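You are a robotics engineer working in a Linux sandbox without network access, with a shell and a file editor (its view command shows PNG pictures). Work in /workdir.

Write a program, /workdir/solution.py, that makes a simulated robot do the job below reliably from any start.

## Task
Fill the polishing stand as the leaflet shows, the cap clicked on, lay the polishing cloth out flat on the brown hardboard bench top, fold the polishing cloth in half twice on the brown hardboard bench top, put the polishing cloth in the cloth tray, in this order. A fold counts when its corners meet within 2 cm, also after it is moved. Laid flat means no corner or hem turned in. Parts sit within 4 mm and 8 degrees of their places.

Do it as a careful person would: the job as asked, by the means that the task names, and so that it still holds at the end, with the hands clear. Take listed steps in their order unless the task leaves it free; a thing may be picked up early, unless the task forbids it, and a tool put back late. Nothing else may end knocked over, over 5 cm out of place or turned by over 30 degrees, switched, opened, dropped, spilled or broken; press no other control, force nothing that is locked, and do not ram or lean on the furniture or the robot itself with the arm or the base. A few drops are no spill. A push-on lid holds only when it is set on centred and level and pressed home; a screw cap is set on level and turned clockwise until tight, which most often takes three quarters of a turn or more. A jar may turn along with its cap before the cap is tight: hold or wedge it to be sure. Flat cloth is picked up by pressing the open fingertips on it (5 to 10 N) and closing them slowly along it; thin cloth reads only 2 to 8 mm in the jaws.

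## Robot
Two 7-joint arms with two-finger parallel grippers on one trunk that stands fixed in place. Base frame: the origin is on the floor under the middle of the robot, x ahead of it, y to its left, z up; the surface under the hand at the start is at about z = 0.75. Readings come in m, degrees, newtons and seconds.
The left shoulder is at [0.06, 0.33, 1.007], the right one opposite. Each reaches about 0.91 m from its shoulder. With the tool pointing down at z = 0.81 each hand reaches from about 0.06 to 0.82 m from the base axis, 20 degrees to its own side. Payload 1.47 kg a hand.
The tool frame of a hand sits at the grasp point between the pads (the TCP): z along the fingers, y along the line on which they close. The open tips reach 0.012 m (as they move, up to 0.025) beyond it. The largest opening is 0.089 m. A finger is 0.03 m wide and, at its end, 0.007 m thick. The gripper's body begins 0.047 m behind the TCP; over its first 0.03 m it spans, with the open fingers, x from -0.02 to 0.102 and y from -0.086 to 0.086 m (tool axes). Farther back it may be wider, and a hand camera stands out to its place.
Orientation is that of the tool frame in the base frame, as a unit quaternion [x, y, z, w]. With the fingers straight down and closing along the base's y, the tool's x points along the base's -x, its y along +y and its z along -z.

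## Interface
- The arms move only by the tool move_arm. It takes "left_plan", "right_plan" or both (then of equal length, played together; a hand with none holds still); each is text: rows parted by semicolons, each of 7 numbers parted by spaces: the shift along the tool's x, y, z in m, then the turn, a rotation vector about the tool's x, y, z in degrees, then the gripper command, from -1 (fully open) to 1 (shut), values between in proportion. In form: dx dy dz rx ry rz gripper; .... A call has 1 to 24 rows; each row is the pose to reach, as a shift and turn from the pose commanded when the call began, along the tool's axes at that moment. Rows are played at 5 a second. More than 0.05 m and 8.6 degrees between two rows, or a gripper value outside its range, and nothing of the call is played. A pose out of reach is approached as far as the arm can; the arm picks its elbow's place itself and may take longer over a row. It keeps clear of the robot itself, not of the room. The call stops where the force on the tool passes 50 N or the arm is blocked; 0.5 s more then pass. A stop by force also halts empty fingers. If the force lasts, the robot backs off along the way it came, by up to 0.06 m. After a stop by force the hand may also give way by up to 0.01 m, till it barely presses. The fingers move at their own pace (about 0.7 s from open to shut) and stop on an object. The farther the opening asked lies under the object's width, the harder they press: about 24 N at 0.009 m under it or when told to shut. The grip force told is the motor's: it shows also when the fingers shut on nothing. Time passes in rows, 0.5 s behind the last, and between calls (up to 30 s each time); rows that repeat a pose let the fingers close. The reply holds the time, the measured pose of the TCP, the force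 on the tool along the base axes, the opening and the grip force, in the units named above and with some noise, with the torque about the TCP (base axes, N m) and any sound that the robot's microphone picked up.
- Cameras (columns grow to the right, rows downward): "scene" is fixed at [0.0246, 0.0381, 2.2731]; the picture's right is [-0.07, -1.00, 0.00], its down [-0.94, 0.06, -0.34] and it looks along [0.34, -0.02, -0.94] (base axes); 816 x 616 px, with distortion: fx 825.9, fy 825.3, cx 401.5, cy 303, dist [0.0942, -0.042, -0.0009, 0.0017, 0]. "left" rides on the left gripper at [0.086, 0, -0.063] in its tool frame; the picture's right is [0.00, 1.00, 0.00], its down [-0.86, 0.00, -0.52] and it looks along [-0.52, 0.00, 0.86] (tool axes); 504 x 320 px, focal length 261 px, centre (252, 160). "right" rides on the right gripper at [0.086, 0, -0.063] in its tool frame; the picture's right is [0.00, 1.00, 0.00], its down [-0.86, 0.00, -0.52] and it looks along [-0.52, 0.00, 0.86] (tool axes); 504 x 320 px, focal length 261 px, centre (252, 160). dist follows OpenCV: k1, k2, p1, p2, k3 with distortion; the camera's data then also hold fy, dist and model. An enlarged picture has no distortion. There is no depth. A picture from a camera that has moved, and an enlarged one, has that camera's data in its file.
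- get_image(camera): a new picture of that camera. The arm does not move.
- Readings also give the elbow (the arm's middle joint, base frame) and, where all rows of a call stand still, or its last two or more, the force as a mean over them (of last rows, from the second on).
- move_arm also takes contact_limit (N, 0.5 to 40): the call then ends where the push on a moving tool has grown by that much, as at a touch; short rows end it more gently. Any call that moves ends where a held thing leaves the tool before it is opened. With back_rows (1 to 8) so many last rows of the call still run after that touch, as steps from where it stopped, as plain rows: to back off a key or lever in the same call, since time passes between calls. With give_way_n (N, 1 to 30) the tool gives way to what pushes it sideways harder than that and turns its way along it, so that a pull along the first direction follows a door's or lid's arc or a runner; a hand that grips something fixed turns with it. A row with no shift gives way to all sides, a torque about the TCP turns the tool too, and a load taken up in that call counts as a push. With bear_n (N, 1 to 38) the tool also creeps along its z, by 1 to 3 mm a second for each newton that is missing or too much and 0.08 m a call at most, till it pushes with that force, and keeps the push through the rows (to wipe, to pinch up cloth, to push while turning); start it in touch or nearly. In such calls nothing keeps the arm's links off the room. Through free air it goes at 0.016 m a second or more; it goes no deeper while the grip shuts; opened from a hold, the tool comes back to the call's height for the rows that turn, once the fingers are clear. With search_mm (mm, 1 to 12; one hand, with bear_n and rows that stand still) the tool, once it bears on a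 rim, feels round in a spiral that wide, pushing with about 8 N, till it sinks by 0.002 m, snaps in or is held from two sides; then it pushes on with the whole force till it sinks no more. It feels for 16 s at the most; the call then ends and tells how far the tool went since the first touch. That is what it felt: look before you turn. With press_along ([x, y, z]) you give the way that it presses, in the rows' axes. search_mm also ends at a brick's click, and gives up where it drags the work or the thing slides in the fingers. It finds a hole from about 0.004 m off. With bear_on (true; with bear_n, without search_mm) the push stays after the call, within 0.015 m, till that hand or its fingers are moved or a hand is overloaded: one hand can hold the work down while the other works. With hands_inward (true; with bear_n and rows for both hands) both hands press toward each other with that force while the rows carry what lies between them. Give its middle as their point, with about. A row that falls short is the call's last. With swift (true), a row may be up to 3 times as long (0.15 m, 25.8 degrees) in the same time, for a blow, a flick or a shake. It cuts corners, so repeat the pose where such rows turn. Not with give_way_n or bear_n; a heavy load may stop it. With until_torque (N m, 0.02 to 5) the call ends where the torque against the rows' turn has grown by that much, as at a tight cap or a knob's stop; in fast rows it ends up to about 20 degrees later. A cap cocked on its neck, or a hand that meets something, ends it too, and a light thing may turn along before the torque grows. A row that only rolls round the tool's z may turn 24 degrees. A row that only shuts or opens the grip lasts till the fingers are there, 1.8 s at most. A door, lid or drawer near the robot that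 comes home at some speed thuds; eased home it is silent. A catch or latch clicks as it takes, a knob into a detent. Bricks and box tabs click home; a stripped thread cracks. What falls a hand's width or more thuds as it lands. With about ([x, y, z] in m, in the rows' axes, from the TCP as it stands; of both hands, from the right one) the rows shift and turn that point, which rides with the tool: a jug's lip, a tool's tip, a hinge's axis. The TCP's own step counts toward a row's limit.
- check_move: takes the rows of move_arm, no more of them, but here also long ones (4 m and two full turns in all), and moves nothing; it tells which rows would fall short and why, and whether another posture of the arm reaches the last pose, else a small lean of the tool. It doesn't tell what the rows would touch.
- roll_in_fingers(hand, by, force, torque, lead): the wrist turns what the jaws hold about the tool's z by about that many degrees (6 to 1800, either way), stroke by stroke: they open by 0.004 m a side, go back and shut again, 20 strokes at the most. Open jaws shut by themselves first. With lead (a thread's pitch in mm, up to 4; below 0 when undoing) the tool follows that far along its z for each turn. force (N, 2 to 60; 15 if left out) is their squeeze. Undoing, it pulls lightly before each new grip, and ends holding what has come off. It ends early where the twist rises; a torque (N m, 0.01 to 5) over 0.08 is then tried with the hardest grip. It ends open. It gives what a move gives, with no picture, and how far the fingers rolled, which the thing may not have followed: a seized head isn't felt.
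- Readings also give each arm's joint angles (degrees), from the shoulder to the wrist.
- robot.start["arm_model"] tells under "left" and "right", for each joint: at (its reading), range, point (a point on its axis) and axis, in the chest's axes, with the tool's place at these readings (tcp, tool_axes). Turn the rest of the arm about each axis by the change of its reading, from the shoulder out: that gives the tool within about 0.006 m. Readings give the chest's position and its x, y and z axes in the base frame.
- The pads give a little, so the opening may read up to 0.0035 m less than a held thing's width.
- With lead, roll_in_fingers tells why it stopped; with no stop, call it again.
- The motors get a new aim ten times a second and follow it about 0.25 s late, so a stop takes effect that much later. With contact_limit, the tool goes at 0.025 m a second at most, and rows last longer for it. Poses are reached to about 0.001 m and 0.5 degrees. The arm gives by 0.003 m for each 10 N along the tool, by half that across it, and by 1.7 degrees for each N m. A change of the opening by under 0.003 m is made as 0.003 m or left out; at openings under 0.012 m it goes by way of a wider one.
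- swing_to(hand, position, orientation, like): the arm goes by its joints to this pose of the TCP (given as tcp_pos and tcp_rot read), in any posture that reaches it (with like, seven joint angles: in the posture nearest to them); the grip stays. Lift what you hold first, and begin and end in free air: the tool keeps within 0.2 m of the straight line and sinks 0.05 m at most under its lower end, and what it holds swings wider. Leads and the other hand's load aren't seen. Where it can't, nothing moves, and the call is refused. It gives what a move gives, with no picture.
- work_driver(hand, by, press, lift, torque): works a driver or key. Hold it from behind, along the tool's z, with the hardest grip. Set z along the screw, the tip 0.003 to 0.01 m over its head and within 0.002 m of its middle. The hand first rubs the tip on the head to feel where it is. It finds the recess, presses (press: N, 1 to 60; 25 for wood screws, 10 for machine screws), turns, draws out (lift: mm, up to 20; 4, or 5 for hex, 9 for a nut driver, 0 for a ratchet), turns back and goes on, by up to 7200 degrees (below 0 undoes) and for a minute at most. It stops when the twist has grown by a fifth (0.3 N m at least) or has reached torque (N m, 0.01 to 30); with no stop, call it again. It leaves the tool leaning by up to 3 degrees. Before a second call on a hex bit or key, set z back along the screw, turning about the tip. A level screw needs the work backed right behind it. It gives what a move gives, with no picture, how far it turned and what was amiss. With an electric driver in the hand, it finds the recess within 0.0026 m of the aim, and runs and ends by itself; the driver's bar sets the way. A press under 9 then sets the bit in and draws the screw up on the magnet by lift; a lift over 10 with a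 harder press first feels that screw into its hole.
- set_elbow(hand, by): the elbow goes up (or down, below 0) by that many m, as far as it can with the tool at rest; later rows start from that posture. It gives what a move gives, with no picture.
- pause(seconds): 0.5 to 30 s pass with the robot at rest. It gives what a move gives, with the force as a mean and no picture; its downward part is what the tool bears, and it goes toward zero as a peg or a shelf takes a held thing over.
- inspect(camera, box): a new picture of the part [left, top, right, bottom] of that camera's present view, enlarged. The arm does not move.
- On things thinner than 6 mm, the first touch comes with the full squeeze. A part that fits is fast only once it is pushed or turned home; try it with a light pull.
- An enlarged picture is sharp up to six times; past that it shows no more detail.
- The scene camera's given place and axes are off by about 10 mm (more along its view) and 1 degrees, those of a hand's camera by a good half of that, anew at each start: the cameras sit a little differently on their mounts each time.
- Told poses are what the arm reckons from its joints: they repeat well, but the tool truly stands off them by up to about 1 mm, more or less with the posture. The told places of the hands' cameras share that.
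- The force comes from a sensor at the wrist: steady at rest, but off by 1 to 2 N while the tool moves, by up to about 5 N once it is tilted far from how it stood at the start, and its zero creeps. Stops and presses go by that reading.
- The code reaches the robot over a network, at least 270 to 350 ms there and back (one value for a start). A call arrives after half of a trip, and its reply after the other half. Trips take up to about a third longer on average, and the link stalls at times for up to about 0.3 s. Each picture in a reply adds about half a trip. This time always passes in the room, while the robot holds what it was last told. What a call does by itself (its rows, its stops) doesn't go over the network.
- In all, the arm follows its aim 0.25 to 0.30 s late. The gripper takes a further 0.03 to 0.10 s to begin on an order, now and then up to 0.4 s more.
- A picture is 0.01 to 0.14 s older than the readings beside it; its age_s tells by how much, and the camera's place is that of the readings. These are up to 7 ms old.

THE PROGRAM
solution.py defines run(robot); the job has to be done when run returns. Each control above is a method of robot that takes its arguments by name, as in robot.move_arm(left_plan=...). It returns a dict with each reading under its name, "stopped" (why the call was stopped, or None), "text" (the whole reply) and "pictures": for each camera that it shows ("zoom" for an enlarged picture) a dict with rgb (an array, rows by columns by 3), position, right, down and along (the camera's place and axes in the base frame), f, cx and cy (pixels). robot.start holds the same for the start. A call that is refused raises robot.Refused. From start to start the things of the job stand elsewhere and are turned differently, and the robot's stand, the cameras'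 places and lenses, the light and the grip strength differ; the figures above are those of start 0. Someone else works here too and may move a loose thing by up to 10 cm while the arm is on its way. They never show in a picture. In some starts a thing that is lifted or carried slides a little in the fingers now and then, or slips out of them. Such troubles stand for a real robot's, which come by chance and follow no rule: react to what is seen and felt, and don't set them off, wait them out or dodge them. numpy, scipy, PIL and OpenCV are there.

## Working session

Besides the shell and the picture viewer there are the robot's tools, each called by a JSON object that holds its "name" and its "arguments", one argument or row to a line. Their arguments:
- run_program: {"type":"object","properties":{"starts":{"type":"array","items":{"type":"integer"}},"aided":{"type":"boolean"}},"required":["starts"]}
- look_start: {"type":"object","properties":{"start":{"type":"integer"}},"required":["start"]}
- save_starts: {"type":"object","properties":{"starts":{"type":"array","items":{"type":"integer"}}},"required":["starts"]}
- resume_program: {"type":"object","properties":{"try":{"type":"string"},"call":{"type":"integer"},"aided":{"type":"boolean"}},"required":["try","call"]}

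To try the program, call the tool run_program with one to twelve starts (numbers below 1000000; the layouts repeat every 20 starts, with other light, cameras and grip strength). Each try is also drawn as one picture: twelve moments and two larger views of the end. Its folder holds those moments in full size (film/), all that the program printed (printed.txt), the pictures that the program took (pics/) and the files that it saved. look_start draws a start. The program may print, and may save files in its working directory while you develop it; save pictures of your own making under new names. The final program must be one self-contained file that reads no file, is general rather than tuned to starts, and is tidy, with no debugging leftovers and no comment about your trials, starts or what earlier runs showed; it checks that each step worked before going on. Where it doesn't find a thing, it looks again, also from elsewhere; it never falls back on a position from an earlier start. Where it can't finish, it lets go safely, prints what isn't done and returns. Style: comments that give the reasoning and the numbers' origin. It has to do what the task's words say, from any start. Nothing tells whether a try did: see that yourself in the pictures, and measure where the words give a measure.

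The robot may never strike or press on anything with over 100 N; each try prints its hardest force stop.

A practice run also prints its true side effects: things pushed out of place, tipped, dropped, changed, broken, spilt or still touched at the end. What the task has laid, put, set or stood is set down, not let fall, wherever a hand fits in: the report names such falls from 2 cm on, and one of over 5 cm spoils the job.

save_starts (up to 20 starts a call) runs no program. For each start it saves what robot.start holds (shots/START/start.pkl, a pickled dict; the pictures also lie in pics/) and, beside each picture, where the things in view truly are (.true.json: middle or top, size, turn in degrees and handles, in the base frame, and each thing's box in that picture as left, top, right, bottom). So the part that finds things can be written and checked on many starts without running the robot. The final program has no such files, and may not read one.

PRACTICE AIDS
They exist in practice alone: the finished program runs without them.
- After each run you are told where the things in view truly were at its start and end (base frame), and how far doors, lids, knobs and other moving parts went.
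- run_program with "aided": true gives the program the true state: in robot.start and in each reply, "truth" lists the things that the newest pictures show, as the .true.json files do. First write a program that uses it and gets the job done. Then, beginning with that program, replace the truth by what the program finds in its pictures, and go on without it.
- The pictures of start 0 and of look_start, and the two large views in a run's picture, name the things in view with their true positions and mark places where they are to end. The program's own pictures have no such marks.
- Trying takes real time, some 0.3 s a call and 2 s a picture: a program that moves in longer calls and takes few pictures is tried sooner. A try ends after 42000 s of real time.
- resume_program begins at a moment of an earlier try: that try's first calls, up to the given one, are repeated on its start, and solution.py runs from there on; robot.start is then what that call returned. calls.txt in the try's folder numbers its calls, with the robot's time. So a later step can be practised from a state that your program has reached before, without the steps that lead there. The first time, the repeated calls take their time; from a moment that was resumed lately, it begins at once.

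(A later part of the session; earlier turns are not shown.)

```bash
cd /workdir; cat src/20_camera.py src/30_shapes.py
```

```text
# ----------------------------------------------------------------------------
# Pictures
# ----------------------------------------------------------------------------


# The hand camera in the tool frame, from the robot's description: its place,
# and its right, down and along axes as columns.
CAMERA_PLACE = np.array([0.0865, 0.0, -0.0633])
CAMERA_AXES = np.array([[0.0, -0.856, -0.517], [1.0, 0.0, 0.0], [0.0, -0.517, 0.856]])


class View:
    """A hand camera's picture.

    `mount` corrects the camera's told pose: a shift in m and a rotation
    vector in radians, both along the camera's own axes. `bench` is the
    bench's colour as this camera showed it before, if known.
    """

    def __init__(self, picture, mount=np.zeros(6), opening=OPEN, bench=None):
        self.rgb = np.ascontiguousarray(picture["rgb"], np.uint8)
        self.f, self.centre = float(picture["f"]), np.array([picture["cx"], picture["cy"]], float)
        self.told_place = np.array(picture["position"], float)
        axes = np.array([picture["right"], picture["down"], picture["along"]], float).T
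        self.told_axes = Rotation.from_matrix(axes).as_matrix()
        R = Rotation.from_matrix(self.told_axes @ CAMERA_AXES.T).as_matrix()
        self.tool = frame(self.told_place - R @ CAMERA_PLACE, R)
        self.opening, self.masks = opening, {}
        self.bench = bench_colour(self.rgb, bench)
        self.correct(mount)

    @cached_property
    def tone(self):
        """Log ratios of red and of blue to green, and log green, each less the bench's.

        Measured against the bench they hardly change with exposure or colour cast.
        """
        rgb = cv2.GaussianBlur(self.rgb.astype(np.float32), (0, 0), 0.7)
        r, g, b = cv2.split(np.log((rgb + 6) / (self.bench + 6)))
        return np.dstack([r - g, b - g, g])

    def mask(self, colour):
        if colour not in self.masks:
            self.masks[colour] = self.classify(colour)
        return self.masks[colour]

    def classify(self, colour):
        """1.0 where the picture has this colour; the bounds lie between the things' measured tones."""
        r, b, g = cv2.split(self.tone)
        yellowness = -(r + b)
        # In full sun red and green clip, and yellow shows only as a lack of blue.
        lit = self.rgb[..., :2].min(axis=2).astype(np.float32)
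        pale = (lit > 240) * np.clip((lit - self.rgb[..., 2] - 12) / 30, 0, 1)
        rules = {
            "bench": lambda: (np.hypot(r - 0.03, b + 0.02) < 0.14) & (yellowness < 0.1) & (g > -0.9) & (g < 0.3),
            "brown": lambda: (r > 0.11 - 0.1 * np.minimum(g, 0)) & (b > -0.11 - 0.85 * r),
            "white": lambda: (r < -0.12) & (b > 0.02) & (b < 0.36) & (yellowness < 0.2) & (g > -0.3),
            "green": lambda: (r < -0.52) & (b < 0.08),
            "blue": lambda: (r < -0.5) & (b > 0.22) & (yellowness > 0.03),
            "navy": lambda: (b > 0.33) & (yellowness < 0.03),
            "yellow": lambda: np.maximum((yellowness > 0.33) & (r > np.interp(g, [-0.3, 0], [-0.3, -0.42])), pale),
            "wood": lambda: (yellowness > 0.1) & (yellowness < 0.36) & (b < 0.07),
            "grey": lambda: (r < -0.15) & (b > 0.12) & (np.abs(yellowness) < 0.15) & (g < 0.25),
        }
        return rules[colour]().astype(np.float32)

    @cached_property
    def clear(self):
        """1.0 where the hand's own fingers do not hide the scene."""
        clear = np.ones(self.rgb.shape[:2], np.float32)
        for low, high in finger_boxes(self.opening):
            self.fill(clear, moved(self.tool, box_corners(low, high)), 0.0)
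        return cv2.erode(clear, np.ones((5, 5), np.uint8))

    def without(self, things):
        """A copy in which all that these things cover counts as unseen."""
        view = copy.copy(self)
        view.clear = self.clear.copy()
        for thing in things:
            if np.all((moved(thing.T, thing.shape.points) - self.place) @ self.axes[:, 2] > 0.01):
                view.clear *= 1 - cv2.dilate(thing.shape.silhouette(self, thing.T), np.ones((3, 3), np.uint8))
        return view

    def fill(self, image, points, value):
        """Paint the convex outline of points in space."""
        pixels = np.clip(self.project(points), -5000, 5000)
        cv2.fillConvexPoly(image, cv2.convexHull(np.round(pixels * 8).astype(np.int32)), value, shift=3)
        return image

    def correct(self, mount):
        self.place = self.told_place + self.told_axes @ mount[:3]
        self.axes = self.told_axes @ Rotation.from_rotvec(mount[3:6]).as_matrix()

    def project(self, points):
        """Pixel indices of points; the told centre counts from the first pixel's corner."""
        local = (np.asarray(points, float) - self.place) @ self.axes
        return self.f * local[..., :2] / np.maximum(local[..., 2:], 1e-4) + self.centre - 0.5

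    def rays(self, pixels):
        flat = (np.asarray(pixels, float) + 0.5 - self.centre) / self.f
        return np.concatenate([flat, np.ones_like(flat[..., :1])], -1) @ self.axes.T

    def on_plane(self, pixels, z):
        rays = self.rays(pixels)
        return self.place + rays * ((z - self.place[2]) / np.minimum(rays[..., 2:], -1e-3))

    def sees(self, points, margin=2):
        """Which points are in the picture and not behind a finger."""
        uv = self.project(points)
        rows, columns = self.rgb.shape[:2]
        inside = ((uv[..., 0] >= margin) & (uv[..., 0] <= columns - 1 - margin)
                  & (uv[..., 1] >= margin) & (uv[..., 1] <= rows - 1 - margin))
        u, v = np.moveaxis(np.where(inside[..., None], uv, 0).round().astype(int), -1, 0)
        return inside & (self.clear[v, u] > 0)

    def sample(self, image, points):
        """Values of `image` where a 2-D array of points appears."""
        uv = self.project(points).astype(np.float32)
        return cv2.remap(image, uv[..., 0], uv[..., 1], cv2.INTER_LINEAR, borderMode=cv2.BORDER_CONSTANT)


class Chart:
    """A raster on a level plane: rows run along the base's x, columns along y."""

    def __init__(self, low, high, cell):
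        self.low, self.cell = np.array(low, float), cell
        self.shape = tuple(np.ceil((np.array(high) - self.low) / cell).astype(int) + 1)

    def points(self, z):
        i, j = np.indices(self.shape)
        return np.stack([self.low[0] + i * self.cell, self.low[1] + j * self.cell, np.full(self.shape, z)], -1)

    def place(self, pixels):
        """Base x, y of OpenCV's (column, row) pairs."""
        return self.low + np.asarray(pixels, float)[..., ::-1] * self.cell

    def pixel(self, xy):
        return ((np.asarray(xy, float)[..., :2] - self.low) / self.cell)[..., ::-1]

    def lookup(self, image, xy):
        index = self.pixel(xy)[..., ::-1]
        return ndimage.map_coordinates(image, np.moveaxis(index, -1, 0), order=1, mode="nearest")


def camera_pose(place, yaw, pitch=CAMERA_LEAN):
    """The tool pose that puts the hand's camera at `place`."""
    R = tool(yaw, pitch)
    return np.asarray(place, float) - R @ CAMERA_PLACE, R


def aimed_pose(target, yaw, pitch, distance):
    """The tool pose from which the hand's camera looks straight at `target`."""
    return camera_pose(target - distance * tool(yaw, pitch) @ CAMERA_AXES[:, 2], yaw, pitch)


def bench_colour(image, known=None):
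    """The bench's colour in a picture: the commonest reddish brown, or the one like `known`."""
    rgb = image[::4, ::4].reshape(-1, 3).astype(np.float32) + 1
    red, blue = np.log(rgb[:, 0] / rgb[:, 1]), np.log(rgb[:, 2] / rgb[:, 1])
    brown = (red > 0.15) & (red < 0.6) & (blue > -0.5) & (blue < 0.0) & (rgb[:, 1] > 45)
    if known is not None:
        # The wood and the cloth are yellower than the bench at any exposure.
        brown &= np.abs(red + blue - math.log(known[0] * known[2] / known[1] ** 2)) < 0.07
    if brown.sum() < 100:
        return np.array([175.0, 125.0, 100.0], np.float32) if known is None else known
    for _ in range(3):
        near = np.hypot(red - np.median(red[brown]), blue - np.median(blue[brown])) < 0.12
        brown = brown & near if (brown & near).any() else brown
    return np.median(rgb[brown], axis=0)


def bench_grain(view, chart, z):
    """The bench's mottling laid out on the chart, and where it is to be trusted."""
    tone = view.tone
    plain = cv2.erode(view.mask("bench"), np.ones((5, 5), np.uint8))
    points = chart.points(z)
    weight = (view.sample(plain, points) > 0.99).astype(np.float32)
    grey = view.sample(np.ascontiguousarray(tone[..., 2] + 0.3 * (tone[..., 0] + tone[..., 1])), points)

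    def smooth(sigma):
        return (cv2.GaussianBlur(grey * weight, (0, 0), sigma)
                / np.maximum(cv2.GaussianBlur(weight, (0, 0), sigma), 1e-3))

    # Shadows move with the arm. Their edges are far stronger than the grain.
    grain = smooth(1.0) - smooth(4.0)
    strong = np.abs(grain) > 5 * np.median(np.abs(grain[weight > 0])) + 0.01 if weight.any() else weight > 0
    weight *= 1 - cv2.dilate(strong.astype(np.uint8), np.ones((7, 7), np.uint8))
    return grain * weight, weight


def grain_matches(views, z, reach):
    """Pixels of pairs of views that show the same spot of the bench."""
    middle = np.mean([v.on_plane(v.centre, z)[:2] for v in views], axis=0)
    chart = Chart(middle - 0.3, middle + 0.3, 0.0015)
    grains = [bench_grain(v, chart, z) for v in views]
    half, matches = 18, []
    grid = range(half + reach, min(chart.shape) - half - reach, 26)
    for a in range(len(views)):
        for b in range(a + 1, len(views)):
            spots = []
            for i in grid:
                for j in grid:
                    patch = np.s_[i - half:i + half + 1, j - half:j + half + 1]
                    if min(grains[a][1][patch].mean(), grains[b][1][patch].mean()) < 0.8:
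                        continue
                    around = grains[b][0][i - half - reach:i + half + reach + 1, j - half - reach:j + half + reach + 1]
                    score = cv2.matchTemplate(around, grains[a][0][patch], cv2.TM_CCOEFF_NORMED)
                    _, best, _, (x, y) = cv2.minMaxLoc(score)
                    if best > 0.5 and 0 < x < 2 * reach and 0 < y < 2 * reach:
                        spots.append([[j, i], [j + x - reach + peak_shift(*score[y, x - 1:x + 2]),
                                               i + y - reach + peak_shift(*score[y - 1:y + 2, x])]])
            if spots:
                xy = chart.place(spots)
                points = np.dstack([xy, np.full(xy.shape[:2], z)])
                matches.append((a, b, views[a].project(points[:, 0]), views[b].project(points[:, 1])))
    return matches


def peak_shift(before, best, after):
    """Where a parabola through three samples peaks, from the middle one."""
    return 0.5 * (before - after) / min(before - 2 * best + after, -1e-9)


def fit_mount(views, z):
    """The camera's error of mounting and the bench's height, from views turned every way.

    With the right figures, all views put a spot of the bench at one place.
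    Returns them with the number of matches that agree within a millimetre.
    """
    x, agreed = np.zeros(7), 0
    # What the robot's description allows for: shift, turn, and the bench's height.
    expected = np.r_[[0.005] * 3, [0.01] * 3, 0.01]

    def misfit(x, matches):
        for v in views:
            v.correct(x)
        return np.concatenate([(views[a].on_plane(p, z + x[6]) - views[b].on_plane(q, z + x[6]))[:, :2]
                               for a, b, p, q in matches])

    for reach, scale in ((14, 0.002), (4, 0.0006)):
        matches = grain_matches(views, z + x[6], reach)
        if not matches:
            break
        x = optimize.least_squares(lambda x: np.r_[misfit(x, matches).ravel() / scale, x / expected],
                                   x, loss="cauchy", x_scale=expected).x
        agreed = int((np.linalg.norm(misfit(x, matches), axis=1) < 0.001).sum())
    return x[:6], z + x[6], agreed


def polyline(corners, spacing, closed=True):
    """Points along straight edges, clear of the corners, and their directions."""
    corners = np.asarray(corners, float)
    points, tangents = [], []
    for a, b in zip(corners, np.roll(corners, -1, axis=0) if closed else corners[1:]):
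        count = max(1, round(np.linalg.norm(b - a) / spacing))
        points.append(a + np.outer((np.arange(count) + 0.5) / count, b - a))
        tangents.append(np.tile(unit(b - a), (count, 1)))
    return np.concatenate(points), np.concatenate(tangents)


def circle(xy, radius, z, count=24):
    angle = np.arange(count) * 2 * np.pi / count
    return np.c_[xy[0] + radius * np.cos(angle), xy[1] + radius * np.sin(angle), np.full(count, z)]


def rectangle(xy, half_x, half_y, z):
    return np.array([[xy[0] + a * half_x, xy[1] + b * half_y, z] for a, b in ((-1, -1), (1, -1), (1, 1), (-1, 1))])


def join(edges):
    return tuple(np.concatenate(column) for column in zip(*edges))


def find_edges(view, points, tangents, reach):
    """The strongest step of colour within `reach` m across each point of a model's edge.

    Returns where it lies, the direction across it, and its strength.
    """
    pixels = view.project(points)
    along = view.project(points + 1e-4 * tangents) - pixels
    across = along[:, ::-1] * [1, -1] / np.maximum(np.linalg.norm(along, axis=1, keepdims=True), 1e-9)
    span = max(2.0, reach * view.f / np.median((points - view.place) @ view.axes[:, 2]))
    steps = np.arange(-math.ceil(2 * span) - 3, math.ceil(2 * span) + 4) / 2
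    uv = (pixels[:, None] + steps[None, :, None] * across[:, None]).astype(np.float32)
    image = cv2.GaussianBlur(view.rgb.astype(np.float32), (0, 0), 0.7)
    profile = cv2.remap(image, uv[..., 0], uv[..., 1], cv2.INTER_LINEAR, borderMode=cv2.BORDER_REPLICATE)
    slope, steps = np.linalg.norm(profile[:, 4:] - profile[:, :-4], axis=2), steps[2:-2]
    peak = (slope[:, 1:-1] >= slope[:, :-2]) & (slope[:, 1:-1] > slope[:, 2:])
    merit = peak * np.sqrt(slope[:, 1:-1]) * np.exp(-0.5 * (steps[1:-1] / span) ** 2)
    row, k = np.arange(len(points)), merit.argmax(axis=1) + 1
    before, best, after = slope[row, k - 1], slope[row, k], slope[row, k + 1]
    offset = steps[k] + 0.25 * (before - after) / np.minimum(before - 2 * best + after, -1e-6)
    strength = np.where(peak[row, k - 1], best, 0.0)
    return pixels + np.where(strength > 0, offset, 0.0)[:, None] * across, across, strength
# ----------------------------------------------------------------------------
# The rigid things, and how they are found
# ----------------------------------------------------------------------------


class Shape:
    """A thing's model about the middle of its foot.

    solids: convex point clouds whose outlines are looked for. marks: level
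    outlines on top of it. symmetry: the turn in degrees that changes nothing.
    """

    def __init__(self, name, colour, solids, marks, symmetry):
        self.name, self.colour, self.solids, self.marks, self.symmetry = name, colour, solids, marks, symmetry
        self.points = np.concatenate(solids)
        self.height = self.points[:, 2].max()
        self.width = 2 * self.points[:, 1].max()

    @cached_property
    def cloud(self):
        """Points about 4 mm apart on the thing's surface, to keep the hand clear of."""
        clouds = [self.points] + [mark - [0, 0, drop] for mark in self.marks
                                  for drop in np.arange(0, mark[0, 2], 0.008)]
        for solid in self.solids:
            steps = [np.linspace(low, high, math.ceil((high - low) / 0.004) + 1)
                     for low, high in zip(solid.min(axis=0), solid.max(axis=0))]
            grid = np.stack(np.meshgrid(*steps), -1).reshape(-1, 3)
            faces = spatial.ConvexHull(solid).equations
            depth = -(grid @ faces[:, :3].T + faces[:, 3]).max(axis=1)
            clouds.append(grid[(depth > -0.001) & (depth < 0.002)])
        return np.concatenate(clouds)

    def edges(self, view, T):
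        """Points and directions, in the thing's own frame, of the edges that the view shows."""
        spacing = max(0.003, self.width / 40)
        hulls = [cv2.convexHull(view.project(moved(T, s)).astype(np.float32), returnPoints=False)[:, 0]
                 for s in self.solids]
        outlines = [view.project(moved(T, s[hull])).astype(np.float32) for s, hull in zip(self.solids, hulls)]
        edges = []
        for k, (solid, hull) in enumerate(zip(self.solids, hulls)):
            points, tangents = polyline(solid[hull], spacing)
            keep = [all(cv2.pointPolygonTest(other, (float(u), float(v)), True) < -1
                        for j, other in enumerate(outlines) if j != k)
                    for u, v in view.project(moved(T, points))]
            edges.append((points[keep], tangents[keep]))
        eye = moved(np.linalg.inv(T), view.place)
        edges += [polyline(mark, spacing) for mark in self.marks if eye[2] > mark[0, 2] + 0.01]
        points, tangents = join(edges)
        seen = view.sees(moved(T, points))
        return points[seen], tangents[seen]

    def silhouette(self, view, T):
        image = np.zeros(view.rgb.shape[:2], np.float32)
        for solid in self.solids:
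            view.fill(image, moved(T, solid), 1.0)
        return image


class Thing:
    """A shape and where it was last seen."""

    def __init__(self, shape, T):
        self.shape, self.T = shape, T

    @property
    def middle(self):
        return moved(self.T, [0, 0, self.shape.height / 2])

    @property
    def cloud(self):
        return moved(self.T, self.shape.cloud)


def lathe(*profile, xy=(0.0, 0.0)):
    """A round solid from pairs of radius and height."""
    return np.concatenate([circle(xy, radius, z) for radius, z in profile])


def bar(colour):
    return Shape(colour + " bar", colour, [box_corners([-0.0123, -0.0123, 0.0], [0.0123, 0.0123, 0.06])],
                 [rectangle([0, 0], 0.0121, 0.0121, 0.06)], 90)


# Sizes in m, triangulated from calibrated hand camera pictures.
BARS = [bar(colour) for colour in ("brown", "white", "green", "blue")]     # the leaflet's order
WHEEL = Shape("felt wheel", "white", [lathe((0.0152, 0.0), (0.017, 0.002), (0.017, 0.018), (0.0152, 0.02))],
              [circle([0, 0], 0.004, 0.02, 12)], 0)
BOTTLE = Shape("bottle", "navy", [lathe((0.0195, 0.002), (0.0195, 0.063), (0.017, 0.070), (0.011, 0.077)),
                                  lathe((0.0087, 0.078), (0.0087, 0.091))], [], 0)
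CAP = Shape("cap", "yellow", [lathe((0.012, 0.0), (0.012, 0.017))], [], 0)

# The stand's own frame has the pockets behind (+x), the ring on the right (-y).
PLATE_TOP, BLOCK_TOP, RING_TOP, PEG_TOP = 0.008, 0.030, 0.032, 0.038
POCKETS = [(0.032, y) for y in (0.090, 0.048, 0.006, -0.036)]               # in the order of BARS
PEGS = [(-0.034, y) for y in (0.081, 0.027, -0.027, -0.081)]
RING = (0.030, -0.084)
STAND = Shape("stand", "wood",
              [box_corners([-0.0595, -0.1145, 0.002], [0.0595, 0.1145, 0.0075]),
               box_corners([0.011, -0.057, PLATE_TOP], [0.053, 0.111, BLOCK_TOP]),
               lathe((0.0245, PLATE_TOP), (0.0245, RING_TOP), xy=RING)],
              [rectangle([0.032, 0.027], 0.021, 0.084, BLOCK_TOP), circle(RING, 0.0245, RING_TOP)]
              + [rectangle(xy, 0.0145, 0.0145, BLOCK_TOP) for xy in POCKETS]
              + [circle(xy, 0.0026, PEG_TOP - 0.001, 12) for xy in PEGS], 360)
TRAY_FLOOR = 0.004
TRAY = Shape("tray", "grey", [box_corners([-0.115, -0.115, 0.003], [0.115, 0.115, 0.03])], [], 90)


def fit_pose(shape, T, views, slack, reaches=(0.004, 0.002, 0.001), axes=None):
    """Refine a thing's pose until its model's edges lie on the pictures'.

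    `slack` tells how far it may shift (m) along and turn (radians) about each
    of `axes`, the base's by default. Returns the pose and the share of the
    model's edge that is found where it should be.
    """
    slack = np.asarray(slack, float)
    free = slack > 0
    axes = np.eye(3) if axes is None else axes
    pivot = moved(T, [0, 0, shape.height / 2])

    def pose(x):
        step = np.zeros(6)
        step[free] = x * slack[free]
        R = Rotation.from_rotvec(axes @ step[3:]).as_matrix()
        return frame(pivot + axes @ step[:3] - R @ pivot, R) @ T

    def misfit(x, found):
        now = pose(x)
        return np.concatenate([((view.project(moved(now, points)) - pixels) * across).sum(axis=1)
                               for view, points, pixels, across, _ in found])

    x = np.zeros(free.sum())
    for reach in reaches:
        found, now = [], pose(x)
        for view in views:
            points, tangents = shape.edges(view, now)
            if len(points) > 5:
                found.append((view, points, *find_edges(view, moved(now, points), tangents @ now[:3, :3].T, reach)))
        if not found:
            return T, 0.0
        # Steps of colour under 12 grey levels are grain; from 36 on they count in full.
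        weight = np.clip((np.concatenate([entry[4] for entry in found]) - 12) / 24, 0, 1)
        pixel = np.mean([view.f / np.linalg.norm(view.place - pivot) for view, *_ in found])
        scale = max(0.6, 0.4 * reach * pixel)
        for _ in range(4):
            error = misfit(x, found)
            J = np.array([(misfit(x + 1e-3 * e, found) - error) / 1e-3 for e in np.eye(len(x))]).T
            w = weight / (scale ** 2 + error ** 2)
            x = x - np.linalg.solve(J.T @ (J * w[:, None]) + np.eye(len(x)), J.T @ (w * error) + x)
    return pose(x), float(np.mean(weight * (np.abs(misfit(x, found)) < max(1.0, 0.0008 * pixel))))


ON_BENCH = (0.01, 0.01, 0, 0, 0, 0.3)       # slack of a thing that rests on a level top


def colour_match(shape, T, views):
    """How much of the thing's outline has its colour, less how much of the strip round it has."""
    inside, around = [], []
    for view in views:
        body, mask = shape.silhouette(view, T), view.mask(shape.colour)
        core = cv2.erode(body, np.ones((3, 3), np.uint8)) * view.clear > 0
        strip = (cv2.dilate(body, np.ones((11, 11), np.uint8)) - cv2.dilate(body, np.ones((5, 5), np.uint8)))
        if core.sum() > 0.5 * body.sum() > 10:
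            inside.append(mask[core].mean())
            around.append(mask[strip > 0].mean())
    return float(np.mean(inside) - np.mean(around)) if inside else 0.0


def votes(views, colour, chart, z):
    """For each cell at height z, the share of the views that show the colour there."""
    points = chart.points(z)
    seen = sum(view.sample(view.clear, points) for view in views)
    return sum(view.sample(view.mask(colour) * view.clear, points) for view in views) / np.maximum(seen, 1.5)


def peaks(score, chart, least, apart, count):
    """The best places of a chart, at least `apart` from each other."""
    score, places = score.copy(), []
    while len(places) < count and score.max() > least:
        i, j = np.unravel_index(score.argmax(), score.shape)
        places.append(chart.place([j, i]))
        cv2.circle(score, (int(j), int(i)), round(apart / chart.cell), -1.0, -1)
    return places


def disc_mean(image, chart, outer, inner=0.0):
    n = math.ceil(outer / chart.cell)
    radius = np.hypot(*np.mgrid[-n:n + 1, -n:n + 1]) * chart.cell
    kernel = ((radius <= outer) & (radius >= inner)).astype(np.float32)
    return cv2.filter2D(image, -1, kernel / kernel.sum())


def best_pose(shape, guesses, views, slack=ON_BENCH, reaches=(0.004, 0.002, 0.001), axes=None):
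    """The best fit from several first guesses, rated by edges and colour alike."""
    fits = [fit_pose(shape, T, views, slack, reaches, axes) for T in guesses]
    T, edges = max(fits, key=lambda fit: fit[1])
    return T, math.sqrt(edges * max(colour_match(shape, T, views), 0.0))


def nearest_views(views, point, count=3):
    showing = [view for view in views if view.sees(np.asarray(point), 12)]
    return sorted(showing, key=lambda view: np.linalg.norm(view.place - point))[:count]


def find_standing(shape, views, chart, z, within, count):
    """Poses and ratings of upright parts: columns of the colour with none round their tops."""
    top = min(shape.height - 0.003, 0.06)
    levels = [votes(views, shape.colour, chart, z + h) for h in (0.35 * top, top)]
    radius = shape.width / 2
    score = (disc_mean(np.minimum(*levels), chart, 0.8 * radius)
             - disc_mean(levels[1], chart, 1.4 * radius + 0.008, 1.4 * radius + 0.002))
    found = []
    for xy in peaks(score * within, chart, 0.15, shape.width, count):
        yaws = range(0, shape.symmetry, 22) if shape.symmetry else [0]
        found.append(best_pose(shape, [frame(at(xy, z), turn(UP, yaw)) for yaw in yaws],
                               nearest_views(views, at(xy, z + top))))
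    return found


def find_fixture(shape, views, chart, z, within):
    """Pose and rating of the stand or the tray: a rectangle of its colour on the bench."""
    colour = votes(views, shape.colour, chart, z + 0.015) * within
    half = shape.points[:, :2].max(axis=0)
    n = math.ceil((np.linalg.norm(half) + 0.02) / chart.cell)
    offsets = np.stack(np.mgrid[-n:n + 1, -n:n + 1], -1) * chart.cell
    options = []
    for yaw in range(0, min(shape.symmetry, 180), 5):
        beyond = (np.abs(offsets @ turn(UP, yaw)[:2, :2]) - half).max(axis=-1)
        inside, around = beyond < 0, (beyond > 0.004) & (beyond < 0.02)
        score = cv2.filter2D(colour, -1, (inside / inside.sum() - 0.5 * around / around.sum()).astype(np.float32),
                             borderType=cv2.BORDER_CONSTANT)
        options.append((score.max(), yaw, peaks(score, chart, -1.0, 0.1, 1)[0]))
    _, yaw, xy = max(options, key=lambda option: option[0])
    guesses = [frame(at(xy, z), turn(UP, yaw + flip)) for flip in ((0, 180) if shape.symmetry > 180 else (0,))]
    return best_pose(shape, guesses, nearest_views(views, at(xy, z), 4), reaches=(0.01, 0.005, 0.002, 0.001))
```

```bash
cd /workdir; cat src/40_kit.py src/50_outline.py
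```

```text
# ----------------------------------------------------------------------------
# Filling the stand
# ----------------------------------------------------------------------------

BENCH_HEIGHT = 0.75     # "about", says the description; calibration refines it
# Camera x, y, yaw and pitch for looking over the left arm's side of the bench. The
# yaws are spread widely, which is what shows up an error in the camera's mounting.
SURVEY = [(0.42, 0.10, -60, 25), (0.50, 0.20, -95, 10), (0.56, 0.20, -15, 38), (0.47, 0.38, 0, 27),
          (0.54, 0.58, 25, 38), (0.50, 0.62, 95, 10), (0.40, 0.70, 65, 28)]
SURVEY_HEIGHT = 0.42    # keeps the whole hand above the leaflet, which is 0.265 m tall
HOVER = 0.15            # the TCP over the bench when looking at a part: the tips clear the capped bottle
# Height of the fingertips over a part's foot: low on the part, yet clear of the
# pocket's or the ring's rim when it is set down.
GRIP_HEIGHT = {**dict.fromkeys(BARS, 0.030), WHEEL: 0.004, BOTTLE: 0.033, CAP: 0.004}
CAP_SEAT = 0.0775       # the cap's foot over the bottle's when it is home
# How far a part goes down from the first touch of its seat.
DEPTH = {**dict.fromkeys(BARS, BLOCK_TOP - PLATE_TOP), WHEEL: PEG_TOP - PLATE_TOP,
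         BOTTLE: RING_TOP - PLATE_TOP, CAP: BOTTLE.height - CAP_SEAT}
LEAFLET = list(zip(BARS, POCKETS)) + [(WHEEL, xy) for xy in PEGS] + [(BOTTLE, RING), (CAP, RING)]
RELEASE = 0.009         # how much wider than a part the fingers open to let it go


class Kit:
    """The stand and its parts as last seen, and the work on them."""

    def __init__(self, rig):
        self.rig, self.arm = rig, rig.left
        self.z = BENCH_HEIGHT
        self.chart = Chart([0.15, -0.15], [0.95, 0.95], 0.002)
        self.stand, self.top = None, None
        self.loose, self.placed = [], []
        self.cloth = np.zeros((0, 3))
        self.wanted = list(LEAFLET)

    # Looking

    def view_from(self, poses):
        views = []
        for p, R in poses:
            self.rig.travel({self.arm: (p, R, OPEN)}, self.z + HOVER + 0.01)
            views.append(self.rig.look(self.arm))
        return views

    def overview(self, turned=0):
        return self.view_from([camera_pose([x, y, self.z + SURVEY_HEIGHT], yaw + turned, pitch)
                               for x, y, yaw, pitch in SURVEY])

    def calibrate(self, views):
        mount, z, agreed = fit_mount(views, BENCH_HEIGHT)
        log("calibrate", mount, z, agreed)  #D
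        if agreed >= 30:
            self.arm.mount, self.z = mount, z
        for view in views:
            view.correct(self.arm.mount)

    def find_stand(self, views):
        T, rating = find_fixture(STAND, [view.without(self.placed) for view in views], self.chart, self.z, 1.0)
        log("stand", T[:3, 3], heading(T[:, 0]), rating)  #D
        if rating < 0.3:
            raise Trouble("the stand was not found")
        if self.stand is None:
            self.stand = Thing(STAND, T)
        self.move_stand(T)

    def move_stand(self, T):
        for thing in self.placed:
            thing.T = T @ np.linalg.inv(self.stand.T) @ thing.T
        self.stand.T = T

    def close_views(self):
        middle = self.stand.T[:3, 3] + [-0.01, 0, 0.02]
        return self.view_from([aimed_pose(middle, *how) for how in ((90, 0, 0.25), (0, 35, 0.25), (-90, 0, 0.25))])

    def begin(self):
        """Calibrate the camera, measure the stand closely and find the parts."""
        self.rig.swing(self.arm, *camera_pose([*SURVEY[0][:2], self.z + SURVEY_HEIGHT], *SURVEY[0][2:]))
        views = self.overview()
        self.calibrate(views)
        self.find_stand(views)
        views += self.close_views()
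        self.calibrate(views)
        self.find_stand(views)
        # Parts are looked for on the bench only, and not among the leaflet's drawings.
        bench = cv2.morphologyEx((votes(views, "bench", self.chart, self.z) > 0.6).astype(np.uint8),
                                 cv2.MORPH_OPEN, np.ones((9, 9), np.uint8))
        self.top = cv2.fillConvexPoly(np.zeros_like(bench), cv2.convexHull(cv2.findNonZero(bench)), 1)
        x, y = np.moveaxis(self.chart.points(0)[..., :2] - self.stand.T[:2, 3], -1, 0)
        self.top[(x > 0.13) & (np.abs(y + 0.04) < 0.24)] = 0
        self.find_parts(views)

    def find_parts(self, views):
        """List the parts that are still loose; where two explain one spot, the better fit wins."""
        shapes = [shape for shape, _ in self.wanted]
        within = cv2.fillConvexPoly(self.top.copy(), self.chart.pixel(moved(
            self.stand.T, rectangle([0, 0], 0.065, 0.12, 0))).round().astype(np.int32), 0)
        found = [(rating, Thing(shape, T)) for shape in dict.fromkeys(shapes)
                 for T, rating in find_standing(shape, views, self.chart, self.z, within, 10 if shape is CAP else 7)]
        self.loose = []
        for rating, thing in sorted(found, key=lambda entry: -entry[0]):
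            overlaps = any(np.linalg.norm((thing.middle - other.middle)[:2])
                           < 0.4 * (thing.shape.width + other.shape.width) for other in self.loose)
            surplus = sum(other.shape is thing.shape for other in self.loose) >= shapes.count(thing.shape)
            if rating > 0.2 and not (overlaps or surplus):
                self.loose.append(thing)
                log("  found", thing.shape.name, thing.T[:2, 3], "%.2f" % rating)  #D
        # The cloth is an obstacle too: what looks yellow from most sides, level by level.
        levels = []
        for height in np.arange(0.002, 0.08, 0.006):
            yellow = (votes(views, "yellow", self.chart, self.z + height) > 0.7) * within
            yellow = cv2.morphologyEx(yellow, cv2.MORPH_OPEN, np.ones((3, 3), np.uint8))
            levels.append(self.chart.points(self.z + height + 0.003)[::2, ::2][yellow[::2, ::2] > 0])
        self.cloth = np.concatenate(levels)
        for thing in self.loose:
            if thing.shape in (CAP, WHEEL):
                self.cloth = self.cloth[np.linalg.norm((self.cloth - thing.middle)[:, :2], axis=1)
                                        > thing.shape.width / 2 + 0.003]

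    def obstacles(self, near, *without):
        """Points within 0.25 m of a place on all that the hand must not touch."""
        # The leaflet stands at least 0.08 m behind the stand's middle and leans back 1 in 2.
        y, z = np.mgrid[-0.32:0.26:0.02, 0:0.27:0.01].reshape(2, -1)
        leaflet = self.stand.T[:3, 3] + np.c_[0.08 + z / 2, y, z]
        things = [thing.cloud for thing in [self.stand] + self.loose + self.placed if thing not in without]
        points = np.concatenate(things + [self.cloth, leaflet])
        return points if near is None else points[np.linalg.norm((points - near)[:, :2], axis=1) < 0.25]

    def screened(self, view, thing):
        """The view without the parts that stand before the thing."""
        distance = np.linalg.norm(thing.middle - view.place)
        return view.without([other for other in self.loose + self.placed if other is not thing
                             and np.linalg.norm(other.middle - view.place) < distance])

    def refit(self, thing, views, slack=ON_BENCH):
        """Fit the thing anew near where it was; returns how sure that is."""
        guesses = [thing.T @ frame([x, y, 0]) for x, y in ((0, 0), (0.004, 0), (-0.004, 0), (0, 0.004), (0, -0.004))]
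        if thing.shape.symmetry:
            guesses += [thing.T @ frame([0, 0, 0], turn(UP, yaw)) for yaw in (-20, 20)]
        slack = np.array(slack) * [1, 1, 1, 1, 1, bool(thing.shape.symmetry)]
        T, rating = best_pose(thing.shape, guesses, [self.screened(view, thing) for view in views], slack)
        log("  refit", thing.shape.name, "%.2f" % rating, T[:3, 3], (T[:3, 3] - thing.T[:3, 3]) * 1000)  #D
        if rating > 0.4:
            thing.T = T
        return rating

    # Picking up

    def best_grasp(self, thing):
        """The tool's pose in an upright part's frame, and the opening, that leave the most room.

        The plain grasp is square and central. Leaning, shifting aside or gripping
        higher cost a little, and are taken where reach or neighbours call for them.
        """
        shape, points = thing.shape, self.obstacles(thing.middle, thing)
        options = []
        for yaw, pitch in itertools.product(range(0, 360, shape.symmetry or 15), (0, 15, -15, 30)):
            R = tool(yaw, pitch)
            tip = UP * (GRIP_HEIGHT[shape] + 0.01 + 0.016 * abs(math.sin(math.radians(pitch)))) + 0.01 * R[:, 2]
            for shift, rise, play in itertools.product((0, 0.007, -0.007), (0, 0.012) if shape.height > 0.05 else (0,),
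                                                       (0.020, 0.012)):
                cost = 2e-4 * abs(pitch) + 0.4 * abs(shift) + 0.2 * rise - 0.15 * play
                grasp = frame(tip - tip_reach(shape.width) * R[:, 2] + at(direction(yaw) * shift, rise), R)
                T = thing.T @ grasp
                options.append((cost + 2e-5 * abs(self.arm.twist(T[:3, 3], T[:3, :3])), grasp, shape.width + play))
        best, chosen = -1.0, None
        for cost, grasp, opening in sorted(options, key=lambda option: option[0]):
            if 0.012 - cost <= best:
                break
            p, R = (thing.T @ grasp)[:3, 3], (thing.T @ grasp)[:3, :3]
            room = clearance(hand_boxes(opening) + finger_boxes(shape.width)[:4], p, R, points)
            if min(room, 0.012) - cost > best and self.arm.reaches(p, R) and self.arm.reaches(at(p, self.z + HOVER), R):
                best, chosen = min(room, 0.012) - cost, (grasp, opening)
        if chosen is None:
            raise Trouble("the %s is out of reach" % shape.name)
        log("  grasp merit %.4f" % best, chosen[0][:3, 3] * 1000, chosen[0][:3, 2], chosen[1])  #D
        return chosen

    def hover(self, thing):
        """Look at a part from above its grasp, and from the sides if in doubt; False if it is not there."""
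        views = []
        grasp, opening = self.best_grasp(thing)
        T = thing.T @ grasp
        p = at(T[:3, 3], self.z + HOVER)
        for aside in (0, 70, -70):
            R = turn(UP, aside) @ T[:3, :3]
            if self.arm.reaches(p, R):
                self.rig.travel({self.arm: (p, R, max(opening, 0.055))}, p[2])
                views.append(self.rig.look(self.arm))
                rating = self.refit(thing, views)
                if rating > 0.65 or rating < 0.1:
                    break
        return bool(views) and rating > 0.4

    def take(self, thing, grasp, opening, slack=ON_BENCH):
        """Go down over a part and grip it; returns its pose in the tool frame, or None."""
        rig, arm, shape = self.rig, self.arm, thing.shape
        T = thing.T @ grasp
        p, R = T[:3, 3], T[:3, :3]
        rig.travel({arm: (at(p, self.z + HOVER), R, opening)}, self.z + HOVER)
        # With the fingertips 12 mm over it, a last look: it may have been moved meanwhile.
        over = thing.cloud[:, 2].max() + 0.012 - lowest(finger_boxes(opening), p, R)
        stop = rig.go(arm, p + UP * over, R, step=0.01)
        if not stop and self.refit(thing, [rig.look(arm)], slack) > 0.3:
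            T = thing.T @ grasp
            p, R = T[:3, 3], T[:3, :3]
            rig.follow({arm: [(at(p, arm.p[2]), R, None), (p, R, None)]}, 0.005, contact_limit=4)
            log("  down", (arm.p - p) * 1000)  #D
            if arm.p[2] < p[2] + 0.003:
                rig.set_grip(arm, 0.0, 2)
                log("  held %.4f" % arm.width, arm.force)  #D
                if self.holds(shape):
                    # The pads centre the part between them and turn a bar square to themselves.
                    hold = np.linalg.inv(arm.pose) @ thing.T
                    hold = frame([0, -moved(hold, [0, 0, shape.height / 2])[1], 0]) @ hold
                    hold[:3, :3] = grasp[:3, :3].T
                    return hold
                rig.set_grip(arm, opening)
        rig.go(arm, at(arm.p, self.z + HOVER), step=0.02)
        return None

    def holds(self, shape):
        return abs(self.arm.width + 0.0005 - shape.width) < 0.004

    # Setting down

    def seat(self, shape, xy):
        """The pose in which a part is to end."""
        if shape is CAP:
            return self.placed[-1].T @ frame([0, 0, CAP_SEAT])
        return self.stand.T @ frame(at(xy, PLATE_TOP))

    def best_release(self, thing, seat, hold):
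        """The turn of the part in its seat that leaves the opened hand the most room."""
        shape = thing.shape
        points = self.obstacles(seat[:3, 3], thing, *(self.placed[-1:] if shape is CAP else []))
        points = points[points[:, 2] > seat[2, 3] + 0.001]
        options = []
        for yaw in range(0, 360, shape.symmetry or 15):
            spin = frame([0, 0, 0], turn(UP, yaw))
            T = seat @ spin @ np.linalg.inv(hold)
            p, R = T[:3, 3], T[:3, :3]
            if self.arm.reaches(p, R) and self.arm.reaches(p + 0.05 * UP, R):
                room = clearance(hand_boxes(shape.width + RELEASE), p, R, points)
                options.append((min(room, 0.006) - 1e-5 * abs(self.arm.twist(p, R)), spin))
        if not options:
            raise Trouble("the place for the %s is out of reach" % shape.name)
        log("  release %.4f" % max(option[0] for option in options))  #D
        return max(options, key=lambda option: option[0])[1]

    def carry(self, thing, hold, p, R):
        """Bring the held part to a pose, no higher over things than need be; False if it is lost."""
        arm, points = self.arm, self.obstacles(None, thing)
        held = moved(hold, thing.shape.points)
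        boxes = hand_boxes(thing.shape.width) + [(held.min(axis=0), held.max(axis=0))]
        way = [(arm.p, arm.R)] + arm.route(p, R, 0.015)
        heights = []
        for place, axes in way:
            z = self.z + 0.012 - lowest(boxes, at(place, 0.0), axes)
            while z < self.z + 0.2 and clearance(boxes, at(place, z), axes, points) < 0.009:
                z += 0.004
            heights.append(z)
        heights[0], heights[-1] = max(heights[0], arm.p[2] + 0.012), max(heights[-1], p[2])
        # The arm follows late and cuts corners, so it rises two rows early, and by ramps.
        heights = ndimage.maximum_filter1d(heights, 5)
        steps = np.arange(len(way))
        heights = (heights - 0.012 * np.abs(steps - steps[:, None])).max(axis=1)
        rows = [(at(place, z), axes, None) for (place, axes), z in zip(way, heights)]
        for _ in range(3):
            stop = self.rig.follow({arm: rows[:1] + rows + [(p, R, None)]}, 0.02)
            log("  carried", stop, arm.width, arm.p)  #D
            if not stop or not self.holds(thing.shape):
                break
            rows = rows[int(np.argmin([np.linalg.norm((row[0] - arm.p)[:2]) for row in rows])):]
        return self.holds(thing.shape) and np.linalg.norm(arm.p - p) < 0.01

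    def measure_hold(self, shape, hold, view, slack):
        """Where a picture shows the part in the fingers; `slack` is in the tool's axes."""
        guesses = [view.tool @ frame([0, 0, slid]) @ hold for slid in ((0, 0.004, 0.008) if slack[2] else (0,))]
        T, rating = best_pose(shape, guesses, [view], slack, axes=view.tool[:3, :3])
        seen = np.linalg.inv(view.tool) @ T
        log("  hold %.2f" % rating, (moved(seen, [0, 0, 0]) - hold[:3, 3]) * 1000, rotvec(seen[:3, :3] @ hold[:3, :3].T)[1])  #D
        return seen if rating > 0.4 else hold

    def put(self, thing, hold, xy):
        """Carry the held part to its place and set it in; False if it is not there after that."""
        rig, arm, shape = self.rig, self.arm, thing.shape
        # One picture cannot tell a shift across the pads from one along them. While the
        # part stands on the bench only the first is open; later only sliding down is.
        hold = self.measure_hold(shape, hold, rig.look(arm), (0.002, 0.0005, 0, 0, 0, 0))
        spin = self.best_release(thing, self.seat(shape, xy), hold)

        def pose(over):
            T = frame(UP * over) @ self.seat(shape, xy) @ spin @ np.linalg.inv(hold)
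            return T[:3, 3], T[:3, :3]

        self.loose.remove(thing)
        if not self.carry(thing, hold, *pose(DEPTH[shape] + 0.014)):
            return False
        for search in (4, 7, 10):
            view = rig.look(arm)
            hold = self.measure_hold(shape, hold, view, (0.0001, 0.0005, 0.003, 0, 0.01, 0))
            thing.T = view.tool @ hold
            self.sight_seat(view.without([thing]), shape)
            rig.go(arm, *pose(DEPTH[shape] + 0.005), step=0.01)
            rig.go(arm, *pose(-0.005), step=0.003, contact_limit=4)
            log("  inserted over %.4f" % (arm.p[2] - pose(0)[0][2]), arm.force)  #D
            if arm.p[2] - pose(0)[0][2] > 0.005 and self.holds(shape):
                # It stands on the rim: feel round for the way in. The cap needs up to 35 N.
                rig.play({arm: [(arm.p, arm.R, arm.grip)] * 3}, bear_n=36 if shape is CAP else 8, search_mm=search,
                         press_along=[float(x) for x in -arm.R[2]])
                log("  searched", rig.reply["stopped"], rig.reply.get("heard"), (arm.p - pose(0)[0]) * 1000, arm.force)  #D
            if not self.holds(shape) or arm.p[2] - pose(0)[0][2] < 0.005:
                break
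            rig.go(arm, *pose(DEPTH[shape] + 0.014), step=0.01)
        else:
            self.set_aside(thing, hold)
            return False
        rig.set_grip(arm, shape.width + RELEASE)
        rig.go(arm, at(arm.p, max(self.z + HOVER, arm.p[2] + 0.04)), step=0.015)
        thing.T = self.seat(shape, xy) @ spin
        if self.refit(thing, [rig.look(arm)], (0.002, 0.002, 0.001, 0, 0, 0.1)) < 0.3:
            return False
        self.placed.append(thing)
        return True

    def sight_seat(self, view, shape):
        """Measure the stand again, as feeling for a seat may have pushed it; for the cap, the bottle."""
        base = self.placed[-1] if shape is CAP else self.stand
        view = view.without([thing for thing in self.placed if thing is not base and shape is not CAP])
        guesses = [frame([x, y, 0]) @ base.T for x, y in ((0, 0), (0.004, 0), (-0.004, 0), (0, 0.004), (0, -0.004))]
        T, rating = best_pose(base.shape, guesses, [view], (0.002, 0.002, 0, 0, 0, 0.01), (0.003, 0.0015, 0.001))
        log("  base %.2f" % rating, (T[:3, 3] - base.T[:3, 3]) * 1000, heading(T[:, 0]))  #D
        if rating > 0.3 and shape is CAP:
            base.T = T
        elif rating > 0.3:
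            self.move_stand(T)

    def set_aside(self, thing, hold):
        raise Trouble("the %s does not go in" % thing.shape.name)

    def press_cap(self):
        rig, arm, cap = self.rig, self.arm, self.placed[-1]
        top = moved(cap.T, [0, 0, CAP.height]) + UP * tip_reach(0)
        rig.go(arm, at(top, arm.p[2]), tool(heading(arm.R[:, 0])), 0.0)
        rig.go(arm, top + UP * 0.014, step=0.008)
        stop = rig.go(arm, top - UP * 0.006, step=0.002, contact_limit=3)
        log("  cap touch", arm.p[2] - tip_reach(0) - self.z, arm.force)  #D
        for force in (15, 36, 5):
            stop = rig.play({arm: [(arm.p, arm.R, 0.0)] * 6}, bear_n=force)
            log("  cap press", force, stop, arm.p[2] - tip_reach(0) - self.z, arm.force, rig.reply.get("heard"))  #D
        rig.go(arm, arm.p + UP * 0.04, step=0.015)

    def fill(self):
        self.begin()
        while self.wanted:
            shape, xy = self.wanted[0]
            for attempt in range(3):
                log("==", shape.name, attempt, self.rig.reply["clock"])  #D
                self.rig.unwind(self.arm)
                thing = next((thing for thing in self.loose if thing.shape is shape), None)
                if thing and self.hover(thing):
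                    hold = self.take(thing, *self.best_grasp(thing))
                    if hold is not None and self.put(thing, hold, xy):
                        break
                self.rig.go(self.arm, at(self.arm.p, self.z + HOVER), step=0.02)
                self.find_parts(self.overview(15 * (attempt % 3 - 1)))
            else:
                log("GAVE UP", shape.name)  #D
                if shape is BOTTLE or shape is CAP:
                    return
            self.wanted.pop(0)
        self.press_cap()
# ----------------------------------------------------------------------------
# The cloth as the cameras see it
# ----------------------------------------------------------------------------

SIDE = 0.30             # of the square cloth, m
THICKNESS = 0.002


class Corner:
    """A pointed place of the outline.

    `before` and `after` are the directions of the two edges away from it, going
    anticlockwise; `flaw` tells how unlike a true corner of the cloth it is.
    """

    def __init__(self, xy, before, after, flaw):
        self.xy, self.before, self.after, self.flaw = xy, before, after, flaw
        self.inward = unit(before + after)


class Outline:
    """The cloth's footprint: what all views agree to be yellow at the bench's level."""

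    def __init__(self, views, chart, z):
        self.chart = chart
        points = chart.points(z + THICKNESS)
        seen = sum(view.sample(view.clear, points) for view in views)
        other = sum(view.sample((1 - view.mask("yellow")) * view.clear, points) for view in views)
        yellow = ((seen > 0.9) & (other < 0.5 * np.maximum(1, seen - 1))).astype(np.uint8)
        yellow = cv2.morphologyEx(yellow, cv2.MORPH_CLOSE, np.ones((3, 3), np.uint8))
        contours, _ = cv2.findContours(yellow, cv2.RETR_EXTERNAL, cv2.CHAIN_APPROX_NONE)
        contour = max(contours, key=cv2.contourArea, default=np.zeros((1, 1, 2), np.int32))
        self.area = cv2.contourArea(contour) * chart.cell ** 2
        self.mask = cv2.drawContours(np.zeros_like(yellow), [contour], -1, 1, -1)
        self.points = chart.place(contour[:, 0])
        if cv2.contourArea(self.points.astype(np.float32), True) < 0:
            self.points = self.points[::-1]
        self.middle = chart.low + np.array(ndimage.center_of_mass(self.mask)) * chart.cell

    @cached_property
    def corners(self):
        """The places where two straight edges meet at about a right angle, anticlockwise."""
        way = np.r_[0, np.cumsum(np.linalg.norm(np.diff(self.points, axis=0), axis=1))]
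        points = np.array([np.interp(np.arange(0, way[-1], 0.002), way, axis) for axis in self.points.T]).T
        found = []
        for k in range(len(points)):
            sides = [points[(k + sense * np.arange(3, 19)) % len(points)] for sense in (-1, 1)]
            lines = [np.linalg.svd(side - side.mean(axis=0))[2][0] for side in sides]
            before, after = [line * np.sign(line @ (side[-1] - side[0])) for line, side in zip(lines, sides)]
            angle = wrap(heading(before) - heading(after))
            if not 20 < angle < 140:
                found.append(Corner(points[k], before, after, 99.0))
                continue
            s = np.linalg.solve(np.c_[before, -after], sides[1].mean(axis=0) - sides[0].mean(axis=0))[0]
            xy = sides[0].mean(axis=0) + s * before
            bent = sum(np.std((side - xy) @ [-line[1], line[0]]) for side, line in zip(sides, lines))
            blunt = np.linalg.norm(xy - points[k])
            found.append(Corner(xy if blunt < 0.005 else points[k], before, after,
                                abs(angle - 88) / 25 + bent / 0.002 + blunt / 0.004))
        flaws = np.array([corner.flaw for corner in found])
        least = ndimage.minimum_filter1d(flaws, 21, mode="wrap")
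        return [corner for corner, best in zip(found, least) if corner.flaw == best < 99]

    @cached_property
    def box(self):
        """The corners of the least rectangle round the outline."""
        return cv2.boxPoints(cv2.minAreaRect((1000 * self.points).astype(np.float32))).astype(float) / 1000

    def axes(self, near):
        """Middle of that rectangle, its axis nearest to a direction, and its size along and across that."""
        u, v = sorted((self.box[1] - self.box[0], self.box[2] - self.box[1]), key=lambda e: -abs(unit(e) @ near))
        return self.box.mean(axis=0), unit(u) * np.sign(u @ near), np.linalg.norm(u), np.linalg.norm(v)
```

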